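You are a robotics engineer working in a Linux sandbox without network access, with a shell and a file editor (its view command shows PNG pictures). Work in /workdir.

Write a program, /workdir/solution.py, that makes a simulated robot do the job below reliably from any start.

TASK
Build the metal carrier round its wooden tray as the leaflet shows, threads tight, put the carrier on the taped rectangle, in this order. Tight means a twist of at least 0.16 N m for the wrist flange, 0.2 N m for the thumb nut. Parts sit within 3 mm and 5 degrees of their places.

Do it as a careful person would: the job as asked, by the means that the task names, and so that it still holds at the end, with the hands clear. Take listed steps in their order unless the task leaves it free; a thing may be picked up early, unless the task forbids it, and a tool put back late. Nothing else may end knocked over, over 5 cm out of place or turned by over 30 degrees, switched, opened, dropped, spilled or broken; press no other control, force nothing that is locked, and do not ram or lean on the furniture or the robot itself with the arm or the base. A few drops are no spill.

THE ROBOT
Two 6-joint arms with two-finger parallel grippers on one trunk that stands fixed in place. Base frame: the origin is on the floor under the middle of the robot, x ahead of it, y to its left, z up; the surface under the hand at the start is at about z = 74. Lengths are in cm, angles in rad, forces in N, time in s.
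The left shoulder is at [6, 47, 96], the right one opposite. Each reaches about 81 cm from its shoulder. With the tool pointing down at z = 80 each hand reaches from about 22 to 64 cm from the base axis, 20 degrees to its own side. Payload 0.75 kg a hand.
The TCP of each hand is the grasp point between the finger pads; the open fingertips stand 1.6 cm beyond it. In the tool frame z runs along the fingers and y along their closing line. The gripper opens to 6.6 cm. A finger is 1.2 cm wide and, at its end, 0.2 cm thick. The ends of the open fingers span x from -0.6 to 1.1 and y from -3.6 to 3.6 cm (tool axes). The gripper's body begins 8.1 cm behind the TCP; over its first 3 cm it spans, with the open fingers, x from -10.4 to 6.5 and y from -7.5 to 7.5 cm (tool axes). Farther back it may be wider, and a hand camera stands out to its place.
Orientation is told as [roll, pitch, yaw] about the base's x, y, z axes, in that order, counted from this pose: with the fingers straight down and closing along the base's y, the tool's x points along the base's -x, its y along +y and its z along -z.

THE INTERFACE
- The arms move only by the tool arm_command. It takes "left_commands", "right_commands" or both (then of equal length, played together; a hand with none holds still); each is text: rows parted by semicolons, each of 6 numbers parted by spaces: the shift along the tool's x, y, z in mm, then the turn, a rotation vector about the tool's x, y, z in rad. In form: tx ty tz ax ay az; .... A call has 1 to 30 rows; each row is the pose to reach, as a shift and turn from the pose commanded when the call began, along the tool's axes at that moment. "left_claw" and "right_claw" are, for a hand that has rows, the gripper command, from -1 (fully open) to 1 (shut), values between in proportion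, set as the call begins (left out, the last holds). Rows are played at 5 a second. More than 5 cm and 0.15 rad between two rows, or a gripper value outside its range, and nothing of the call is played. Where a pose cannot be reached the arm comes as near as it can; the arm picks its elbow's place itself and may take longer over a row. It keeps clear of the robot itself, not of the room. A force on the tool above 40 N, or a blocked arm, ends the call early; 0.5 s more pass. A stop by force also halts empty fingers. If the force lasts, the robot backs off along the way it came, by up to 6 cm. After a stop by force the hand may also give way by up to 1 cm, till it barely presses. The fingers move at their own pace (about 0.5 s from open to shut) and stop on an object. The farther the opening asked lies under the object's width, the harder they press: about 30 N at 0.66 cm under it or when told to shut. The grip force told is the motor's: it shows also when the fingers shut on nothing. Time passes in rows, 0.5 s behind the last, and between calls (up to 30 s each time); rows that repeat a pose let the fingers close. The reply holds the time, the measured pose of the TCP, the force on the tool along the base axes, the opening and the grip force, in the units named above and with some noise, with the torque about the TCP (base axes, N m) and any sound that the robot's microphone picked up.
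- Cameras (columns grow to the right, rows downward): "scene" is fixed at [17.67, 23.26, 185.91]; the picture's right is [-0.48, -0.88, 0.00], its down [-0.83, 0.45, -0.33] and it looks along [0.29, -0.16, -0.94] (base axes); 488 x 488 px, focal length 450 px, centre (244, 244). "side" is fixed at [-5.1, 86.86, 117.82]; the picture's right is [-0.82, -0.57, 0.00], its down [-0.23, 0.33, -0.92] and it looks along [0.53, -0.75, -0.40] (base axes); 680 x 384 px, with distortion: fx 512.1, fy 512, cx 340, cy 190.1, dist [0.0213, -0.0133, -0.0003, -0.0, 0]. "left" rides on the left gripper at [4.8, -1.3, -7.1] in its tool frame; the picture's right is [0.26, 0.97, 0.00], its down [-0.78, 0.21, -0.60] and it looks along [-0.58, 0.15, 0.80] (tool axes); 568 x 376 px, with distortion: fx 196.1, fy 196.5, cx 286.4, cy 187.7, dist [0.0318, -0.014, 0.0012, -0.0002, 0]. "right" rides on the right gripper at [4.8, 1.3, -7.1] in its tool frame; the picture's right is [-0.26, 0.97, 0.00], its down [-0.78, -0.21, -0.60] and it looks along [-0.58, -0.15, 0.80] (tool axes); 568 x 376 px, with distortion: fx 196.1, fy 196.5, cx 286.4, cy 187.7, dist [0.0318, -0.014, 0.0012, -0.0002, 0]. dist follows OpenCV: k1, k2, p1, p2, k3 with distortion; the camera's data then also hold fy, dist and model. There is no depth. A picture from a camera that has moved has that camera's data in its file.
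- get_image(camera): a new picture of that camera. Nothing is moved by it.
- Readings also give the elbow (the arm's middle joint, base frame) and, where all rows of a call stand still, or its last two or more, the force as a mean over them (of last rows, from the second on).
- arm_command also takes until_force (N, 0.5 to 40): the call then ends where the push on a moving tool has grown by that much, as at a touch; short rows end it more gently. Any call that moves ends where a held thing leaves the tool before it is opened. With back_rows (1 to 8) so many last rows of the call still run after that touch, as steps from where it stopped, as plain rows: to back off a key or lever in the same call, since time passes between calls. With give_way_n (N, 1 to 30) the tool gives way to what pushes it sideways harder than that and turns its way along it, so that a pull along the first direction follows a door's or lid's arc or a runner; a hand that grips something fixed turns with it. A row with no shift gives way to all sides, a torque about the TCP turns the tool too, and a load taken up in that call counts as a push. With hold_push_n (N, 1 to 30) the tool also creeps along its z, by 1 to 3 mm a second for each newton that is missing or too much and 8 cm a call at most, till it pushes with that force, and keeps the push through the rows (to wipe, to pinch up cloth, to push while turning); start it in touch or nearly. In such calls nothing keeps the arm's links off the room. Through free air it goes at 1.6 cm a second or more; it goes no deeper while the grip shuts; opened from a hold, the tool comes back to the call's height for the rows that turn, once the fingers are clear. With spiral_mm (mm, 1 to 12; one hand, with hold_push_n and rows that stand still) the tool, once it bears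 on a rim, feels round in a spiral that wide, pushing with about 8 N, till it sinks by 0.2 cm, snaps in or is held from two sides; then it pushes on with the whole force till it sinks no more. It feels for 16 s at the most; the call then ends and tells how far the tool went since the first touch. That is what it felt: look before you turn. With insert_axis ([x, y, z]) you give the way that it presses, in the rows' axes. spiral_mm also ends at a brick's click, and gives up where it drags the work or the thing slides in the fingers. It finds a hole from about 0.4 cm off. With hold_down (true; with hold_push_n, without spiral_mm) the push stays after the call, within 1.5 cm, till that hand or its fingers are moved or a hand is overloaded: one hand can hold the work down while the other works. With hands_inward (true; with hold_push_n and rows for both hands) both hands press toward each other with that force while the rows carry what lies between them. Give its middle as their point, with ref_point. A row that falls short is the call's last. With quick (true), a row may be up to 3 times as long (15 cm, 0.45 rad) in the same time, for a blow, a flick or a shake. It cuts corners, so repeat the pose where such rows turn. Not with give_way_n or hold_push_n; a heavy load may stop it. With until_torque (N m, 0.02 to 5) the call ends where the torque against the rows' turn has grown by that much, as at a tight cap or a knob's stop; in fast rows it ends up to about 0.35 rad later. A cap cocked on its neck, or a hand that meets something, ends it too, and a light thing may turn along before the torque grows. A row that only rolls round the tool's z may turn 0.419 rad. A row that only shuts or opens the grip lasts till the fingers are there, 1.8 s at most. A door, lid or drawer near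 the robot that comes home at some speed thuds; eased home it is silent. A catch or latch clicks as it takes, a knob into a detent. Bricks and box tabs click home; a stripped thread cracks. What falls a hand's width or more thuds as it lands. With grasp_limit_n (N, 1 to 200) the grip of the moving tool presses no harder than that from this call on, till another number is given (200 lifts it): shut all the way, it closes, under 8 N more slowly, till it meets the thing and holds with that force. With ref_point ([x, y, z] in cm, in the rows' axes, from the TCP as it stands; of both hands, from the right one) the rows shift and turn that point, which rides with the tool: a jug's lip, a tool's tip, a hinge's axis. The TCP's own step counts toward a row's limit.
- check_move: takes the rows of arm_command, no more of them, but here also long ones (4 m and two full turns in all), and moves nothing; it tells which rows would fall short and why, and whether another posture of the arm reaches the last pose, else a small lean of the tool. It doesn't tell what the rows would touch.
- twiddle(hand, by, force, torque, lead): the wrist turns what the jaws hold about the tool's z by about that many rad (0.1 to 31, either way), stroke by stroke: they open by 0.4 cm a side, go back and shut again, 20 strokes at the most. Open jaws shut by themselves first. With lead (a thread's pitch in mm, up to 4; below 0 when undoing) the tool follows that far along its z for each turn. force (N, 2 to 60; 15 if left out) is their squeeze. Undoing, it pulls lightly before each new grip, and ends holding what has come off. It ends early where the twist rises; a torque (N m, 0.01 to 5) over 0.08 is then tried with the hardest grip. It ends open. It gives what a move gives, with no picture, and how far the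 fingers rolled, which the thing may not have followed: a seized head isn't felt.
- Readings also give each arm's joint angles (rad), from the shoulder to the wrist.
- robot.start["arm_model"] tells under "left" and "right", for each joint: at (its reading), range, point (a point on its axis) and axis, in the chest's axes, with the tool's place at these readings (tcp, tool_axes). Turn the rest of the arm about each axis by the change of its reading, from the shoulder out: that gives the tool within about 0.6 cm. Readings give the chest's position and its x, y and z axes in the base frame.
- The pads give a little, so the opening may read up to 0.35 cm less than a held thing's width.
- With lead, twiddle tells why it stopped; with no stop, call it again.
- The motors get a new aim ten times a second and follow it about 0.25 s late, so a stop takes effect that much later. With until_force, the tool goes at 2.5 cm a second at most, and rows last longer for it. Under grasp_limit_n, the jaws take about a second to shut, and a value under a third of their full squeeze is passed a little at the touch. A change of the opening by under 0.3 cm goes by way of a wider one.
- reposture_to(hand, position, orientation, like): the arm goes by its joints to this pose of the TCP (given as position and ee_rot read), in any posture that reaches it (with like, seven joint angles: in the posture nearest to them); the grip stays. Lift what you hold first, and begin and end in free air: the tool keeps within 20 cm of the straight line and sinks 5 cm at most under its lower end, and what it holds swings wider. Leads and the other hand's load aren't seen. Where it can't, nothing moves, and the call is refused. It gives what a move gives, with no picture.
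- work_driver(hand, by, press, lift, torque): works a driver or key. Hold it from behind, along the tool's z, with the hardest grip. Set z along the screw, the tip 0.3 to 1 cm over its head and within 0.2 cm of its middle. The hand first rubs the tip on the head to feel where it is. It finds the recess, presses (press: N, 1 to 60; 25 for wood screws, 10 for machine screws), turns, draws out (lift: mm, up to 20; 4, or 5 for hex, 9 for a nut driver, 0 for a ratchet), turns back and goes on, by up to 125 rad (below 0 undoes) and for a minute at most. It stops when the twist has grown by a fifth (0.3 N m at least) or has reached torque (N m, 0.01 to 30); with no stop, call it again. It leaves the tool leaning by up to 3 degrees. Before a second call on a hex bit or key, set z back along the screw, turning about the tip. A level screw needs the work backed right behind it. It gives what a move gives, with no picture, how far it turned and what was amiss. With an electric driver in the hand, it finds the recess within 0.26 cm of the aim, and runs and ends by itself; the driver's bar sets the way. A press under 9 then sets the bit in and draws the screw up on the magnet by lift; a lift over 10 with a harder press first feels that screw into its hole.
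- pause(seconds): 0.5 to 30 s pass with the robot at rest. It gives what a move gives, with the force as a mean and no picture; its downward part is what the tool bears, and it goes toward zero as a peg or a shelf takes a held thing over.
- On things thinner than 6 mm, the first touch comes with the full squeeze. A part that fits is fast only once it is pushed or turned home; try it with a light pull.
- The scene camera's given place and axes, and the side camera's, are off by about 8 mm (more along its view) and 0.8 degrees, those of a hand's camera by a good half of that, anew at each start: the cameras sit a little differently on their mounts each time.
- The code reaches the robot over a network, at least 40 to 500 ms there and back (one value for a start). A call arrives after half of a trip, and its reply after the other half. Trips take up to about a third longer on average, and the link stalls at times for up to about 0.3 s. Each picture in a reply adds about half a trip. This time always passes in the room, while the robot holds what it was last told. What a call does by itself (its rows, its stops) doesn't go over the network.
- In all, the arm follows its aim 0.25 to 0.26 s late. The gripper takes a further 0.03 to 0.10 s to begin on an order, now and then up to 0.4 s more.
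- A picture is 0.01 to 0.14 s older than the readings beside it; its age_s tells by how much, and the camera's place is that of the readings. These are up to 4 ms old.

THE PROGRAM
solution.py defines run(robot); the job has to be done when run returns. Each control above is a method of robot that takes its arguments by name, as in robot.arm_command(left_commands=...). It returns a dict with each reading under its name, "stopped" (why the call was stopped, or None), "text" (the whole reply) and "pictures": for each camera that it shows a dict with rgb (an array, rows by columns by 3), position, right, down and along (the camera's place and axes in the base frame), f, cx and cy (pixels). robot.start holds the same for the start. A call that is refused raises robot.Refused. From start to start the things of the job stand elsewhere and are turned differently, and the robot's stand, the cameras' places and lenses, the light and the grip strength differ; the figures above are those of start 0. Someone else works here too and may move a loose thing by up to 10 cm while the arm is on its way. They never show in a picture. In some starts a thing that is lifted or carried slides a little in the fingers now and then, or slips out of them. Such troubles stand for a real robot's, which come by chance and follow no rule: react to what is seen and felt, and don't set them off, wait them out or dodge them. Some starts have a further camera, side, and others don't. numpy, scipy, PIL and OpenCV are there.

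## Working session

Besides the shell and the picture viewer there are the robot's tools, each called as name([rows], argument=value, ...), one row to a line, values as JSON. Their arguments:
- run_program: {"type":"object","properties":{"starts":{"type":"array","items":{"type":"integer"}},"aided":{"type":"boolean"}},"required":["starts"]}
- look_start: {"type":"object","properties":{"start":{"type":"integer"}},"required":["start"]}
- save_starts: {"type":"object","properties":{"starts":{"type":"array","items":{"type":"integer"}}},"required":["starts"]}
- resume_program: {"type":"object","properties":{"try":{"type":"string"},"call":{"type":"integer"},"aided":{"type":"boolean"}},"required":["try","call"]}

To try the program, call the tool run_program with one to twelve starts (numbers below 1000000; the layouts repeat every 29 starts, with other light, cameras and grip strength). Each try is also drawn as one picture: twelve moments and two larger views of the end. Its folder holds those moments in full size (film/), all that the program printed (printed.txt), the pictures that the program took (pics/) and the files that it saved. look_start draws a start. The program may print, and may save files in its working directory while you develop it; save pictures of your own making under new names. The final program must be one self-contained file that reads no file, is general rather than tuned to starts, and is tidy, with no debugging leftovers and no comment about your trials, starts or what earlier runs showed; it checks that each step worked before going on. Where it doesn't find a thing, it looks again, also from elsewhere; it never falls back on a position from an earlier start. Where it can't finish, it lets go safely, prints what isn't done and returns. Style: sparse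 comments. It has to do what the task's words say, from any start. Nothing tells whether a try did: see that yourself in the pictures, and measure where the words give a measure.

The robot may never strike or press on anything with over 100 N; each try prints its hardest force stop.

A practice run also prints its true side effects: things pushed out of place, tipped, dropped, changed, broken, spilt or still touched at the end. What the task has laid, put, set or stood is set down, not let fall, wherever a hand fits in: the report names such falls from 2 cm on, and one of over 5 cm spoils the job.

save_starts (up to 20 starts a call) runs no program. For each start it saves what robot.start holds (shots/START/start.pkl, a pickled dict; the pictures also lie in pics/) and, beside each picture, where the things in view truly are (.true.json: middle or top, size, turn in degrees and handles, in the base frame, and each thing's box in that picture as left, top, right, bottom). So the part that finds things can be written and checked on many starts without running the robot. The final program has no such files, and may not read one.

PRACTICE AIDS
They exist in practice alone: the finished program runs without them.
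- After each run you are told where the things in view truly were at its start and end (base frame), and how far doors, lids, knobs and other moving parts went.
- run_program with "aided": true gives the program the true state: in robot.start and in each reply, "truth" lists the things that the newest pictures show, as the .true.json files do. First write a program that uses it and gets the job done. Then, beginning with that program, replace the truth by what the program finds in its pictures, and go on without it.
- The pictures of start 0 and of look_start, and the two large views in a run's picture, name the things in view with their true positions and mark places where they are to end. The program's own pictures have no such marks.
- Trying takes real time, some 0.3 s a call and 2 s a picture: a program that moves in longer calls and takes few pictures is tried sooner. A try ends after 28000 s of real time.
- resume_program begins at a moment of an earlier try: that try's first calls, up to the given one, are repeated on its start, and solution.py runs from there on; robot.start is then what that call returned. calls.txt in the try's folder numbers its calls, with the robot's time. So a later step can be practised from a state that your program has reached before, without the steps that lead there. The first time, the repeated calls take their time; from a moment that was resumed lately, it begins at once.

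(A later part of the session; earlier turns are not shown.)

```bash
cd /workdir && cat src/d_vision.py src/e_world.py
```

```text
# ---------------------------------------------------------------- vision

def ramp(x, a, b):
    return np.clip((x - a) / (b - a), 0, 1)


class View:
    """A picture with its lens; its pose has x to the right, y down and z along the view."""

    def __init__(self, pic):
        self.rgb = np.asarray(pic["rgb"])
        u, _, vt = np.linalg.svd(np.c_[pic["right"], pic["down"], pic["along"]])
        self.told = self.pose = Pose(pic["position"], u @ vt)
        self.f = vec(pic["f"], pic.get("fy", pic["f"]))
        self.c = vec(pic["cx"], pic["cy"]) - 0.5
        self.dist = np.array(pic.get("dist", np.zeros(5)), float)
        self.size = vec(*self.rgb.shape[1::-1])
        self.smooth = cv2.GaussianBlur(self.rgb.astype(np.float32), (0, 0), 0.7)
        r, g, b = cv2.split(self.smooth)
        total = r + g + b + 40
        self.feat = cv2.merge([np.sqrt(total / 3) / 5, 4 * (2 * g - r - b) / total, 2.5 * (r - b) / total])
        self.maps = {}

    def project(self, P):
        x, y = (P[..., i] / np.maximum(P[..., 2], 0.5) for i in (0, 1))
        k1, k2, p1, p2, _ = self.dist
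        r2 = np.minimum(x * x + y * y, 3.5)
        k = 1 + k1 * r2 + k2 * r2 * r2
        return np.stack([x * k + 2 * p1 * x * y + p2 * (r2 + 2 * x * x),
                         y * k + p1 * (r2 + 2 * y * y) + 2 * p2 * x * y], -1) * self.f + self.c

    def inside(self, uv, border=3):
        return np.all((uv > border) & (uv < self.size - 1 - border), -1)

    def pick(self, maps, layer, uv, outside):
        at = np.clip(uv + 0.5, 0, self.size - 1).astype(int)
        return np.where(self.inside(uv, 0), maps[layer, at[..., 1], at[..., 0]], outside)

    def soften(self, name, size):
        """The maps of that name, each spread over so many pixels."""
        if (name, size) not in self.maps:
            disc = cv2.getStructuringElement(cv2.MORPH_ELLIPSE, (2 * int(size / 3) + 1,) * 2)
            self.maps[name, size] = np.array([cv2.GaussianBlur(cv2.dilate(m, disc), (0, 0), 0.35 * size)
                                              for m in getattr(self, name)])
        return self.maps[name, size]

    def oriented(self):
        """For 12 directions, how much of an edge with that normal lies at each pixel."""
        gx, gy = (cv2.Sobel(self.feat, cv2.CV_32F, i, 1 - i, ksize=3) / 8 for i in (1, 0))
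        xx, xy, yy = (sum(cv2.split(m)) for m in (gx * gx, gx * gy, gy * gy))
        length = np.hypot(xx - yy, 2 * xy) + 1e-9
        power, c, s = (xx + yy) / (xx + yy + 0.05 ** 2), (xx - yy) / length / 2, xy / length
        turns = np.arange(12, dtype=np.float32) * np.float32(PI / 6)
        return [power * np.square(np.square(np.square(0.5 + c * np.cos(a) + s * np.sin(a)))) for a in turns]

    def colours(self):
        """How much each pixel has of each colour, with the table's green as the white balance."""
        r, g, b = cv2.split(self.smooth + 5)
        u, v, light = np.log(r / g), np.log(b / g), (r + g + b) / 3
        green = (u < -0.13) & (v < -0.07) & (v > -0.35) & (g > 55)
        level = 105.0
        if green.sum() > 2000:
            u, v, level = u - np.median(u[green]) - 0.25, v - np.median(v[green]) - 0.18, np.median(light[green])
        out = np.zeros((10,) + u.shape, np.float32)
        out[TAPE] = ramp(-v, 0.4, 0.65) * ramp(u, 0.24, 0.14)
        fringe = ramp(-v, 0.15, 0.25) * ramp(u + 0.4 * v, -0.18, -0.26)
        out[DARK] = ramp(light / level, 0.8, 0.55)
        out[GROUND] = np.maximum(ramp(np.hypot(u + 0.25, v + 0.18), 0.19, 0.09), np.maximum(out[TAPE], fringe))
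        out[RED] = ramp(u, 0.3, 0.55) * ramp(v, -0.5, -0.3)
        out[WARM] = ramp(u - v, 0.15, 0.4) * ramp(u, -0.04, 0.1) * (1 - out[RED])
        out[BLUE] = ramp(v - u, 0.2, 0.5)
        out[GREY] = ramp(np.hypot(u, v), 0.26, 0.14) * ramp(light / level, 0.5, 0.7)
        out[WHITE] = out[GREY] * ramp(light / level, 1.1, 1.4)
        out[BRASS] = np.max([out[WARM], out[TAPE], 0.8 * ramp(u, -0.16, -0.06) * ramp(light / level, 1.1, 1.4)], 0)
        out[OTHER] = 1 - out[GROUND]
        return out


def unhidden(view, pts, others):
    """Which points of the camera's frame are in the picture with nothing before them."""
    seen = (pts[:, 2] > 2) & view.inside(view.project(pts))
    for shape, rel, margin in others:
        back = rel.inv
        seen[seen] = ~shape.hides(back.p, back(pts[seen]), margin)
    return seen


def visible(view, shape, rel, others, px=4.0):
    """Place, direction and weight of the edge points that show of a shape at pose rel in the camera's frame."""
    step = 0.1 * 1.5 ** round(np.log(max(px * max(norm(rel.p), 9) / view.f[0], 0.1) / 0.1) / np.log(1.5))
    E = shape.edges(rel.inv.p, round(step, 3))
    return E[unhidden(view, rel(E[:, :3]), [*others, (shape, rel, -0.02)])]


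def normals(view, E, rel):
    P = rel(E[:, :3])
    uv = view.project(P)
    t = (view.project(P + 0.01 * E[:, 3:6] @ rel.R.T) - uv) / 0.01
    w = E[:, 6] * np.minimum(norm(t, axis=1) * P[:, 2] / view.f[0], 1)
    t = unit(t)
    return P, uv, np.c_[-t[:, 1], t[:, 0]], w


def slopes(view, P, n, origin):
    """How far each point moves along its normal in the picture as its body is nudged."""
    uv = view.project(P)
    g = np.stack([np.sum((view.project(P + 0.01 * e) - uv) * n, 1) / 0.01 for e in I3], 1)
    return np.c_[g, np.cross(P - origin, g)]


def matches(view, E, rel, sigma):
    """Soft matches to the picture's edges: residuals in pixels, weights, slopes, and the share matched."""
    P, uv, n, w = normals(view, E, rel)
    reach = int(2.5 * sigma + 2)
    s = np.arange(-reach, reach + 0.01, 0.5)
    at = uv[:, None, None] + s[:, None, None] * n[:, None, None] + vec(-1.5, 0, 1.5)[:, None] * (n[:, ::-1] * (1, -1))[:, None, None]
    at = at.reshape(len(E), -1, 2).astype(np.float32)
    F = cv2.remap(view.feat, at, None, cv2.INTER_LINEAR, borderMode=cv2.BORDER_REPLICATE)
    F = F.reshape(len(E), len(s), 3, 3).mean(2)
    g = norm(F[:, 2:] - F[:, :-2], axis=2)
    a, b, c = g[:, :-2], g[:, 1:-1], g[:, 2:]
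    peak = (b >= a) & (b > c)
    off = s[2:-2] + 0.25 * np.where(peak, (a - c) / np.minimum(a - 2 * b + c, -1e-9), 0)
    p = peak * b ** 2 / (b ** 2 + 0.05 ** 2) * (0.5 + np.minimum(b, 0.4) / 0.8) * np.exp(-0.5 * (off / sigma) ** 2)
    total = p.sum(1)
    share = w @ np.minimum(p.max(1) / 0.5, 1) / (w.sum() + 1e-9)
    return (p * off).sum(1) / (total + 1e-9), w * total / (total + 0.12), slopes(view, P, n, rel.p), share


def tint(view, spots, rels, maps=None):
    """How well the colours of the picture suit the spots, for each of the poses."""
    if not len(spots):
        return np.full(rels.p.shape[:-1], 0.5)
    maps = view.colours if maps is None else maps
    return view.pick(maps, spots[:, 3].astype(int), view.project(rels(spots[:, :3])), 0.4) @ spots[:, 4] / spots[:, 4].sum()


def peaks(points, scores, apart, count):
    """Indices of the best scores that lie apart from each other."""
    out, scores = [], scores.copy()
    while len(out) < count and scores.max() > -np.inf:
        out.append(scores.argmax())
        scores[np.abs(points - points[out[-1]]).max(1) < apart] = -np.inf
    return out


def rough_poses(view, E, spots, rel, root):
    """Searches the poses that root allows, from coarse to fine; gives the best few, in units of root."""
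    E = E[::1 + len(E) // 140]
    P, _, n, w = normals(view, E, rel)
    J = slopes(view, P, n, rel.p) @ root
    power, axes = np.linalg.eigh(2 * J.T @ (J * w[:, None]) / w.sum())
    scale = np.sqrt(np.maximum(power, 1e-6))
    layer = np.round(np.arctan2(n[:, 1], n[:, 0]) * 12 / PI).astype(int) % 12
    kept, reach = np.zeros((1, 6)), 2.6 * scale
    for size, count in ((12, 14), (6, 8), (3, 3)):
        steps = np.floor(reach / size + 0.4)
        if size > 3 and len(kept) * np.prod(2 * np.floor(2 * reach / size + 0.4) + 1) < 5000:
            continue
        stride = size * max(1.0, (len(kept) * np.prod(2 * steps + 1) / 12000) ** 0.3)
        near = grid(*(stride * np.arange(-k, k + 1) for k in np.floor(reach / stride + 0.4)))
        tried = (kept[:, None] + near).reshape(-1, 6)
        Z = (tried / scale) @ axes.T
        rels = rel.nudged(Z @ root.T)
        score = view.pick(view.soften("oriented", size), layer, view.project(rels(E[:, :3])), 0.2) @ w / w.sum()
        score += 0.4 * tint(view, spots, rels) - 0.006 * (Z * Z).sum(1)
        kept, reach = tried[peaks(tried, score, 1.5 * size, count)], np.minimum(reach, 0.6 * stride)
    return (kept / scale) @ axes.T


class Fit:
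    """The pose of a shape in the camera's frame, fitted to the picture from a guess with a covariance."""

    def __init__(self, view, shape, guess, cov, others=()):
        self.rel, self.share, self.tint, self.seen, self.part, self.score = guess, 0.0, 0.0, 0.0, 0.0, -1.0
        E = visible(view, shape, guess, others, 5.0)
        if E[:, 6].sum() < 3:
            return
        root = np.linalg.cholesky(cov)
        spots = shape.spots[unhidden(view, guess(shape.spots[:, :3]), others)]
        tries = [self.refine(view, shape, guess, root, z, others, spots, (2.5, 2, 1.5))
                 for z in rough_poses(view, E, spots, guess, root)]
        z = max(tries, key=lambda t: t[0])[1]
        self.score, z = self.refine(view, shape, guess, root, z, others, spots, (1.2, 1, 1))
        self.off = norm(z)
        E = shape.edges(self.rel.inv.p, 0.506)
        E = E[~shape.hides(self.rel.inv.p, E[:, :3], -0.02)]
        self.part = E[unhidden(view, self.rel(E[:, :3]), others), 6].sum() / (E[:, 6].sum() + 1e-9)

    def refine(self, view, shape, guess, root, z, others, spots, sigmas):
        self.rel = guess.nudged(root @ z)
        E = visible(view, shape, self.rel, others, 3.5)
        self.seen = E[:, 6].sum()
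        if self.seen < 3:
            return -1.0, z
        for sigma in sigmas:
            r, w, J, self.share = matches(view, E, self.rel, sigma)
            w = w * 0.6 / sigma ** 2
            self.info, self.pull = J.T @ (J * w[:, None]), J.T @ (w * r)
            self.at = self.rel
            z = z + np.linalg.solve(root.T @ self.info @ root + np.eye(6), root.T @ self.pull - z)
            self.rel = guess.nudged(root @ z)
        self.tint = float(tint(view, spots, self.rel))
        return self.share + 0.4 * self.tint - 0.006 * z @ z, z

    def verdict(self):
        """The pose by the picture alone, and its weight."""
        rel = self.at.nudged(np.linalg.solve(self.info + spread(0.5, 0.5, 0.5, 8, 8, 8), self.pull))
        noise = lever(rel.p) @ spread(*[0.03] * 3, *[0.0012] * 3) @ lever(rel.p).T
        noise += spread(0.02, 0.02, 0.003 * norm(rel.p), *[0.003] * 3)
        return rel, np.linalg.solve(np.eye(6) + self.info @ noise, self.info)


# ---------------------------------------------------------------- things and cameras

class Mark:
    """Where a thing stands on the table, for as long as nothing moves it."""
    LOOSE = spread(3, 3, 0.01, 0.001, 0.001, 0.3)

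    def __init__(self, pose, shift=0.3, turn=0.03):
        self.first = self.pose = flat(*pose.p[:2], pose.yaw)
        self.cov = spread(shift, shift, 0.01, 0.001, 0.001, turn)


class Thing:
    """A part. It stands on the table at its mark, or rides on its base (a hand or another thing) at rel.

    Home is where it ought to ride, and play the covariance of rel about that.
    """

    def __init__(self, name, shape, period):
        self.name, self.shape, self.period = name, shape, period
        self.base = self.rel = self.home = self.mark = self.play = self.last = self.origin = None
        self.radius = norm(np.abs(shape.boxes).sum(1), axis=1).max() if len(shape.boxes) else 0.0

    @property
    def stack(self):
        """The things that it rides on, from the bottom up, and itself."""
        return (self.base.stack if isinstance(self.base, Thing) else []) + [self]

    @property
    def known(self):
        return bool(self.stack[0].mark or self.stack[0].base)

    @property
    def pose(self):
        return self.mark.pose if self.base is None else self.base.pose @ self.rel

    def put(self, pose):
        if self.base is None:
            self.mark.pose = pose
        else:
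            self.rel = self.base.pose.inv @ pose

    def stand(self, pose, shift=0.3, turn=0.03):
        self.base, self.mark = None, Mark(pose, shift, turn)

    def ride(self, base, rel, play):
        self.base, self.rel, self.home, self.play, self.mark = base, rel, rel, play, None

    def lose(self):
        self.last = self.pose.p
        self.base = self.mark = None

    def on(self, other):
        return other in self.stack or self.stack[0].base is other


class Eye:
    """The scene camera, with what is known of its errors: x[6:] nudges it."""
    DOUBT = vec(*[1e-3] * 6, 1.0, 1.0, 1.8, 0.012, 0.012, 0.012)

    def __init__(self, name, mount):
        self.name, self.mount, self.x, self.cov = name, mount, np.zeros(12), spread(*self.DOUBT)

    def angles_of(self, view):
        return np.zeros(6)

    def camera(self, q):
        """The camera's pose, and how each error nudges it."""
        return self.mount.nudged(self.x[6:]), np.c_[np.zeros((6, 6)), np.eye(6)]


class Sighting:
    """What one picture says of a mark, or of the fingers where there is none."""

    def __init__(self, view, mark, fit):
        self.eye, self.q, self.mark = view.eye, view.q, mark
        self.rel, self.weight = fit.verdict()

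    def terms(self):
        """The miss, and its slopes by the eye's errors and by the mark's pose."""
        cam, J = self.eye.camera(self.q)
        if self.mark is None:
            pose, J[:, :6] = chain(self.eye.name, self.q + self.eye.x[:6])[0], 0
        else:
            pose = self.mark.pose
        into = both(cam.R.T)
        return (cam.inv @ pose).minus(self.rel), -into @ lever(pose.p - cam.p) @ J, into


def adjust(eyes, sightings, rounds=2):
    """Finds the errors of arms and cameras, and the marks, that agree best with all sightings."""
    marks = list({id(s.mark): s.mark for s in sightings if s.mark}.values())
    ends = np.cumsum([0] + [12] * len(eyes) + [6] * len(marks))
    slot = {id(o): np.arange(a, b) for o, a, b in zip(eyes + marks, ends, ends[1:])}
    prior = 1 / np.concatenate([e.DOUBT ** 2 for e in eyes] + [np.diag(Mark.LOOSE)] * len(marks))
    for again in range(rounds):
        H = np.diag(prior)
        b = -prior * np.concatenate([e.x for e in eyes] + [m.pose.minus(m.first) for m in marks])
        for s in sightings:
            miss, J, by_mark = s.terms()
            at = slot[id(s.eye)]
            if s.mark:
                J, at = np.c_[J, by_mark], np.r_[at, slot[id(s.mark)]]
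            s.miss = miss @ s.weight @ miss
            W = s.weight / (1 + s.miss / 15) if again or hasattr(s, "used") else s.weight
            H[np.ix_(at, at)] += J.T @ W @ J
            b[at] -= J.T @ W @ miss
            s.used = True
        cov = np.linalg.inv(H)
        step = cov @ b
        for o in eyes + marks:
            at = slot[id(o)]
            o.cov = cov[np.ix_(at, at)]
            if o in eyes:
                o.x = o.x + step[at]
            else:
                o.pose = o.pose.nudged(step[at])


def reconcile(things, views, fits):
    """Puts things where their plays and the (view, thing, fit) triples agree best, in the frame of the last view."""
    slot = {o: slice(6 * i, 6 * i + 6) for i, o in enumerate(things + views)}
    terms = []

    def term(miss, weight, *parts):
        J = np.zeros((6, 6 * len(slot)))
        for o, part in parts:
            J[:, slot[o]] = part
        terms.append((J, miss, weight))

    for view in views:
        term(np.zeros(6), spread(*[2.5] * 3, *[100] * 3) * (1e6 if view is views[-1] else 1), (view, np.eye(6)))
    for t in things:
        if t.base is None:
            term(np.zeros(6), spread(6, 6, 12, 300, 300, 120), (t, np.eye(6)))
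        else:
            base = [(t.base, -lever(t.pose.p - t.base.pose.p))] * (t.base in things)
            term(t.pose.minus(t.base.pose @ t.home), np.linalg.inv(turned(t.play, t.base.pose.R)), (t, np.eye(6)), *base)
    for view, t, fit in fits:
        cam, (rel, weight) = view.eye.camera(view.q)[0], fit.verdict()
        term(t.pose.minus(cam @ rel), turned(weight, cam.R), (t, np.eye(6)), (view, -lever(t.pose.p - cam.p)))
    step = -np.linalg.solve(sum(J.T @ W @ J for J, _, W in terms), sum(J.T @ W @ miss for J, miss, W in terms))
    for t, pose in [(t, t.pose.nudged(step[slot[t]])) for t in things]:
        t.put(pose)
        if isinstance(t.base, Arm):
            t.home = t.rel
```

```bash
cd /workdir && cat src/h_bench.py
```

```text
# ---------------------------------------------------------------- finding things

IN_GROOVE = spread(0.12, 0.1, 0.03, 0.001, 0.008, 0.018)


class Bench:
    """The things on the table, and what the cameras tell of them."""

    def __init__(self, robot):
        self.robot, self.sightings, self.mistakes = robot, [], []
        self.left, self.right = self.arms = [Arm(robot, name) for name in SHOULDER]
        self.scene = Eye("scene", View(robot.start["pictures"]["scene"]).told)
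        self.things, self.stand, self.table = [], stand_shape(), np.zeros((0, 2))
        self.parked = set()

        def make(name, shape, period, count=1):
            made = [Thing(name, shape, period) for _ in range(count)]
            self.things += made
            return made if count > 1 else made[0]

        self.leaflet = make("leaflet", leaflet_shape(), 2 * PI)
        self.tape = make("rectangle", tape_shape(), PI)
        self.carrier = make("carrier", carrier_shape(), 2 * PI)
        self.tray = make("tray", tray_shape(), PI)
        self.pad = make("pad", pad_shape(), PI)
        self.rack = make("rack", rack_shape(), PI)
        self.head = make("head", head_shape(), PI)
        self.flange = make("flange", flange_shape(), 0)
        self.nuts = make("nut", nut_shape(), 0, 2)
        self.couplers = make("coupler", coupler_shape(), 0, 2)
        self.cartridges = make("cartridge", cartridge_shape(), 2 * PI, 5)
        self.plates = make("plate", plate_shape(), PI, 2)
        for i, cartridge in enumerate(self.cartridges):
            cartridge.ride(self.pad, Pose((0, PITCH * (i - 2), 1.37)), IN_GROOVE)
        for side, plate in zip(SIDES, self.plates):
            plate.ride(self.rack, Pose((2.5 * side, 0, 1)), spread(0.05, 0.25, 0.03, 0.003, 0.02, 0.01))

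    def placed(self, *but):
        return [t for t in self.things if t.known and not any(t.on(b) for b in but)]

    @contextlib.contextmanager
    def supposing(self, *built):
        """Takes (thing, seat) pairs as built in; this and all that is done to the things is undone afterwards."""
        saved = [(t, dict(vars(t))) for t in self.things]
        for thing, seat in built:
            thing.ride(seat.base, seat.rel, seat.play)
        try:
            yield
        finally:
            for thing, state in saved:
                vars(thing).update(state)

    def picture(self, eye):
        view = View(self.robot.get_image(camera=eye.name)["pictures"][eye.name])
        view.eye, view.q = eye, eye.angles_of(view)
        return view

    def screens(self, view, cam, pose, radius, *but):
        """What may hide a thing of that size and pose, in the camera's frame."""
        out, back, to = [], cam.inv, pose.p - cam.p
        for arm in self.arms:
            if arm is view.eye or arm not in self.parked:
                out.append(((finger_shape if arm is view.eye else hand_shape)(round(arm.width, 1)), back @ arm.pose, 0.12))
        for t in self.placed():
            d = t.pose.p - cam.p
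            gap = norm(d - np.clip(d @ to / (to @ to), 0, 1) * to)
            if t not in but and len(t.shape.solids) and gap < radius + t.radius:
                out.append((t.shape, back @ t.pose, 0.06))
        return out

    def fit(self, view, thing, pose, cov, whole=False):
        """Fits a thing near a pose with that covariance; whole takes in what rides on it."""
        cam, J = view.eye.camera(view.q)
        riders = [t for t in self.things if t.base is thing]
        shape = thing.shape
        if whole and riders:
            shape = Shape().add(shape, Pose())
            shape.spots = thing.shape.spots
            for t in riders:
                shape.add(t.shape, t.rel)
        J = lever(pose.p - cam.p) @ J
        if thing.base is view.eye:
            J[:, :6] = 0
        doubt = 2 * J @ view.eye.cov @ J.T + spread(0.03, 0.03, 0.05, 0.002, 0.002, 0.002)
        others = self.screens(view, cam, pose, thing.radius, thing, *riders)
        others += [(t.shape, cam.inv @ pose @ t.rel, 0.06) for t in riders if not whole]
        fit = Fit(view, shape, cam.inv @ pose, turned(cov + doubt, cam.R.T), others)
        fit.pose, fit.doubt = cam @ fit.rel, doubt
        return fit

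    def record(self, view, mark, fit):
        self.sightings.append(Sighting(view, mark, fit))
        recent = [s for s in self.sightings[:-90] if s.mark is None or any(t.mark is s.mark for t in self.things)]
        self.sightings = recent + self.sightings[-90:]
        adjust([*self.arms, self.scene], self.sightings)

    def candidates(self, view, thing, around=None):
        """Fits at the places whose colours suit the thing best."""
        cam = view.eye.camera(view.q)[0]
        step = 0.5 if thing.period == 0 else 1.3
        xy = grid(np.arange(16, 100, step), np.arange(-85, 80, step))
        if around is not None:
            xy = xy[norm(xy - around[:2], axis=1) < 14]
        at = np.c_[xy, np.full(len(xy), TABLE + 0.5)]
        at = at[view.inside(view.project(cam.inv(at)), -20 * (thing.period > 0)) & (cam.inv(at)[:, 2] > 5)]
        taken = boxes_of((t.shape, t.pose) for t in self.placed(thing))
        at = at[box_gaps(taken, at[:, None], 0) > 0.4] if len(at) else at
        if not len(at):
            return []
        maps = view.soften("colours", max(1, round(0.5 * step * view.f[0] / np.median(norm(at - cam.p, axis=1)))))
        yaws = np.arange(0, max(thing.period, 0.1) - 0.01, PI / 18)
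        scores = np.array([tint(view, thing.shape.spots, cam.inv @ flat(*at.T[:2], yaw), maps) for yaw in yaws]).ravel()
        tried = np.c_[np.tile(at[:, :2], (len(yaws), 1)), np.repeat(yaws, len(at))]
        best = np.argsort(-scores)[:3000]
        best = best[peaks(tried[best] * (1, 1, 8), scores[best], 3.0, 5)]
        cov = spread(0.8 * step, 0.8 * step, 0.01, 0.001, 0.001, 0.08 if thing.period else 0.001)
        return [self.fit(view, thing, flat(*tried[i]), cov, True) for i in best if scores[i] > 0.55]

    def hunt(self, view, thing, around=None, ease=0.0):
        """Looks for a thing all over a picture, or round a point."""
        need = (1.75 if thing.period == 0 else 1.45) - ease
        fits = [f for f in self.candidates(view, thing, around) if f.part > 0.35 and f.share + f.tint > need
                and f.share > 0.65 - ease and all(norm(f.pose.p - p) > 2.5 for t, p in self.mistakes if t is thing)]
        if fits:
            fit = max(fits, key=lambda f: f.score)
            thing.stand(fit.pose)
            self.record(view, thing.mark, fit)
        return bool(fits)

    def spot(self, view, thing, wide=(1, 5), least=0.15):
        """Fits a thing that should be about where it was, and moves it there; None where it does not show."""
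        if thing.base is None:
            known = thing.mark.cov
            loose = spread(0.25, 0.25, 0.004, 0.0004, 0.0004, 0.02 if thing.period else 0.0002)
        else:
            known, loose = np.zeros((6, 6)), turned(thing.play, thing.base.pose.R)
        held, fit = thing.base in self.arms, None
        for k in wide:
            again = k > wide[0]
            sag = 0.6 * (again and held)
            new = self.fit(view, thing, thing.pose.shifted(-sag * EZ), known + k * k * loose + spread(0, 0, sag, 0, 0, 0))
            if new.part < max(least, 0.12 * again):
                break
            if new.share > (fit.share + 0.05 if fit else 0.55) and new.share + 0.4 * new.tint > 0.85 and new.off < 5:
                fit = new
                if sag:
                    thing.home = thing.base.pose.inv @ fit.pose
                if not held:
                    break
        if fit is None:
            return None
        if thing.base is None:
            d = fit.pose.minus(thing.pose) * (1, 1, 0, 0, 0, thing.period > 0)
            if d @ np.linalg.solve(known + fit.doubt + spread(0.07, 0.07, 1, 1, 1, 0.006), d) > 25:
                thing.stand(fit.pose)
            self.record(view, thing.mark, fit)
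            reconcile([thing], [view], [(view, thing, fit)])
        else:
            thing.put(fit.pose)
        return fit

    def measure(self, views, *things):
        """Measures things anew, along with what they ride on."""
        stack = list(dict.fromkeys(t for thing in things for t in thing.stack))
        fits = [(view, t, self.spot(view, t, (1.5, 4) if t.base else (1, 5), 0.04)) for view in views for t in stack]
        fits = [triple for triple in fits if triple[2]]
        reconcile(stack, views, fits)
        for thing in things:
            if all(t is not thing for _, t, _ in fits):
                raise Unseen(thing)

    def spot_fingers(self, view):
        arm = view.eye
        cam, J = arm.camera(view.q)
        J = both(cam.R.T) @ lever(arm.pose.p - cam.p) @ J[:, 6:]
        cov = J @ arm.cov[6:, 6:] @ J.T + spread(0.03, 0.03, 0.03, 0.001, 0.001, 0.001)
        fit = Fit(view, finger_shape(round(arm.width, 2)), cam.inv @ arm.pose, cov)
        if fit.share > 0.45:
            self.record(view, None, fit)

    def other(self, arm):
        return next(a for a in self.arms if a is not arm)

    def room(self, arm, *but, width=None):
        """A function of joint angles: the gap between the arm and everything but these things.

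        With a width it is for an empty hand opened so far, and the other arm is taken to be out of the way.
        """
        boxes = boxes_of([(self.stand, Pose())] + [(t.shape, t.pose) for t in self.placed(arm, *but)])
        balls = []
        if width is None:
            width = arm.width
            balls = [np.c_[(arm.pose.inv @ t.pose)(t.shape.balls()[:, :3]), t.shape.balls()[:, 3]]
                     for t in self.placed() if t.on(arm)]
            centres, radii = arm_balls(self.other(arm).name, self.other(arm).angles, OPEN)
            big = radii > 1.2
            cubes = np.tile(I3, (big.sum(), 1, 1)), centres[big], radii[big, None] + 2 * np.ones(3)
            boxes = [np.concatenate(pair) for pair in zip(boxes, cubes)]

        def gaps(q):
            out = [np.zeros(0)]
            for i in range(0, len(q), 24):
                centres, radii = arm_balls(arm.name, q[i:i + 24], width, balls)
                out.append(np.minimum(box_gaps(boxes, centres, radii), (centres[..., 2] - radii).min(-1) - TABLE))
            return np.concatenate(out)
        return gaps

    def margin(self, arm):
        J = arm.camera(arm.q)[1][:3]
        return 1.5 + min(3.5, 2 * np.sqrt(np.trace(J @ arm.cov @ J.T)))

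    def go(self, arm, goal, step=3.2):
        """Takes the tool to a pose by a free way."""
        self.parked.discard(arm)
        for _ in range(3):
            legs = route(arm.name, arm.angles, joints(arm.name, goal), self.room(arm), self.margin(arm))
            if legs is None:
                raise Trouble(f"the {arm.name} arm has no free way")
            if arm.follow(legs, step):
                return
            self.check_hold(arm)
            step = 0.5 * step
        raise Trouble(f"the {arm.name} arm is held up")

    def travel(self, arm, goal):
        if self.other(arm) not in self.parked and not self.holding(self.other(arm)):
            self.park(self.other(arm))
        self.go(arm, goal, 2.4 if self.holding(arm) else 3.2)

    def holding(self, arm):
        return next((t for t in self.things if t.base is arm), None)

    def check_hold(self, arm):
        thing = self.holding(arm)
        if thing and arm.width < 0.6 * arm.grip.width:
            thing.lose()
            arm.bear(0)
            raise Trouble(f"the {thing.name} has slipped out")

    def best(self, arm, poses, cost, gap):
        """Index of the cheapest of the tool poses that the arm can take with that gap to everything, or None."""
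        cost = cost + arm.strain(poses)
        order = np.argsort(cost)[:np.isfinite(cost).sum()]
        room = self.room(arm)
        for i in range(0, len(order), 24):
            some = order[i:i + 24]
            free = some[room(joints(arm.name, poses[some])) > gap]
            if len(free):
                return free[0]
        return None

    def way(self, arm, poses):
        return norm((joints(arm.name, poses) - arm.angles) * (1.5, 1.5, 1, 0.6, 0.6, 0.5), axis=-1)

    def vantages(self, arm, point, near, far, count=1500, slant=0.3):
        """Tool poses from which the hand's camera has a point in plain view."""
        lean = rng.normal(size=(count, 3)) * (slant, slant, 0) * rng.uniform(0, 1.3, (count, 1))
        R = exp(lean) @ Rz(rng.uniform(-PI, PI, count)) @ DOWN
        sight = unit(np.c_[rng.uniform(-0.25, 0.25, count), rng.uniform(-0.55, -0.2, count), np.ones(count)])
        held = arm.mount(sight * rng.uniform(near, far, (count, 1)))
        return Pose(point - (R @ held[..., None])[..., 0], R)

    def park(self, arm, turn=0):
        """Folds the arm to where it hides little of the table from the scene camera."""
        az, radius, z = grid(-SIGN[arm.name] * np.linspace(-0.7, 0.9, 9), (21, 26), (97, 104)).T
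        poses = Pose(np.c_[6 + radius * np.cos(az), SHOULDER[arm.name][1] + radius * np.sin(az), z], Rz(az) @ DOWN)
        q = joints(arm.name, poses)
        centres = np.concatenate([arm_balls(arm.name, q, OPEN)[0][:, -15:], chain(arm.name, q)[2][:, 2:4]], 1)
        eye = self.scene.mount.p
        shade = eye + (centres - eye) * (eye[2] - TABLE) / np.maximum(eye[2] - centres[..., 2:], 1)
        cost = (ramp(shade[..., 0], 14, 26) * ramp(shade[..., 0], 95, 80) * ramp(np.abs(shade[..., 1]), 68, 52)).sum(1)
        cost = cost + 3 * ramp(np.abs(poses.p[:, 1]), 47, 33) + turn * rng.uniform(0, 30, len(q))
        i = self.best(arm, poses, cost + 0.3 * self.way(arm, poses), 3.0)
        if i is not None and self.way(arm, poses[i]) > 0.1:
            self.go(arm, poses[i])
        self.parked.add(arm)

    def outline(self, view):
        """Adds what the picture shows of the table's top."""
        xy = grid(np.arange(16, 100, 0.5), np.arange(-90, 90, 0.5))
        uv = view.project(view.eye.camera(view.q)[0].inv(np.c_[xy, np.full(len(xy), TABLE)]))
        green = (view.pick(view.colours, GROUND, uv, 0) > 0.8).astype(np.uint8).reshape(-1, 360)
        green = cv2.morphologyEx(green, cv2.MORPH_OPEN, np.ones((7, 7), np.uint8))
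        pts = np.r_[self.table, xy[green.ravel() > 0]]
        if len(pts) > 50:
            self.table = pts[ConvexHull(pts).vertices]

    def inland(self, xy):
        """How far points lie within the table's edge."""
        sides = ConvexHull(self.table).equations
        return -(xy[..., :2] @ sides[:, :2].T + sides[:, 2]).max(-1)

    def missing(self):
        return [t for t in self.things if t.base is None and t.mark is None]

    def survey(self):
        """Finds all that is missing in the scene picture, with the arms out of the way."""
        for turn in range(3):
            if self.missing():
                for arm in self.arms:
                    self.park(arm, turn)
                view = self.picture(self.scene)
                for ease in (0.0, 0.1 * turn + 0.1):
                    for thing in self.missing():
                        self.hunt(view, thing, ease=ease)
                self.outline(view)

    def calibrate(self, arm, views=7):
        """Looks at the large things from many sides, to learn the errors of the arm's readings."""
        large = [t for t in (self.carrier, self.tray, self.head, self.rack) if t.mark]
        good = 0
        for i in range(2 * views):
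            far = norm([(t.pose.p - SHOULDER[arm.name])[:2] for t in large], axis=1)
            target = large[np.argmin(far + rng.uniform(0, 25, len(large)) * (i > 0) - 20 * (np.arange(len(large)) == 0))]
            poses = self.vantages(arm, target.pose.p + EZ, 24, 38, 600)
            poses = poses[np.isfinite(arm.strain(poses))]
            news = [np.linalg.slogdet(np.eye(6) + np.diag([400] * 3 + [2e5] * 3) @ J @ arm.cov @ J.T)[1]
                    for J in (arm.camera(q)[1] for q in joints(arm.name, poses))]
            k = self.best(arm, poses, 1.5 * self.way(arm, poses) - 2 * np.array(news), self.margin(arm) + 1)
            if k is None:
                continue
            self.travel(arm, poses[k])
            view = self.picture(arm)
            if good < 3:
                self.spot_fingers(view)
            if self.spot(view, target, least=0.3):
                good += 1
                for thing in (self.tape, self.flange, *large, *self.nuts):
                    if thing is not target and thing.mark and norm(thing.pose.p - arm.pose.p) < 32:
                        self.spot(view, thing, (1,), 0.4)
            if good == views:
                return
        raise Trouble(f"the {arm.name} camera does not make out the parts")

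    def approach(self, point, near, far, arms, slant=0.3, rate=lambda sights: 4 * (1 - unit(sights)[:, 2])):
        """Brings the camera of one of the arms to where it sees a point well; rate judges the lines of sight."""
        for more, arm in itertools.product((0, 10), arms):
            poses = self.vantages(arm, point, near + more, far + more, int(16000 * slant ** 2), slant)
            poses = poses[np.isfinite(arm.strain(poses))]
            eyes = poses(arm.mount.p)
            cost = self.way(arm, poses) + rate(eyes - point)
            screens = [(t.shape, t.pose) for t in self.placed() if t.radius > 5 and 2 < norm((t.pose.p - point)[:2]) < 30]
            for shape, pose in screens + [(hand_shape(OPEN), self.other(arm).pose)] * bool(self.holding(self.other(arm))):
                cost += 6 * shape.hides(pose.inv(point + 3 * EZ), pose.inv(eyes), 0.3)
            k = self.best(arm, poses, cost, self.margin(arm) + 0.5)
            if k is not None:
                self.travel(arm, poses[k])
                return arm
        return None

    def look(self, point, near=16, far=26):
        """A picture of a point from the hand that gets there more easily, or None."""
        arms = sorted(self.arms, key=lambda a: norm(point - SHOULDER[a.name]) + 10 * (a in self.parked))
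        arm = self.approach(point, near, far, [a for a in arms if not self.holding(a)])
        return arm and self.picture(arm)

    def confirm(self, thing):
        """Tells whether a close look shows a thing where it is thought to be."""
        for _ in range(2):
            view = self.look(thing.pose.p + EZ, 14 + thing.radius, 22 + thing.radius)
            if view and self.spot(view, thing, least=0.25):
                return True
        return False

    def search(self, thing):
        """Views that may show a thing: round its last place, from the scene camera, then all over the table."""
        for _ in range(2 * (thing.last is not None)):
            yield self.look(np.r_[thing.last[:2] + rng.normal(size=2), TABLE], 24, 34)
        for turn in range(2):
            for arm in self.arms:
                self.park(arm, turn)
            yield self.picture(self.scene)
        for x, y in grid((46, 28, 64), (0, 26, 52, -26, -52)):
            yield self.look(vec(x, y, TABLE), 28, 38)

    def find(self, thing):
        for ease in (0.0, 0.15):
            for view in filter(None, self.search(thing)):
                if self.hunt(view, thing, ease=ease):
                    if self.confirm(thing):
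                        return
                    self.mistakes.append((thing, thing.pose.p))
                    thing.mark = None
        raise Trouble(f"the {thing.name} is nowhere to be seen")
```

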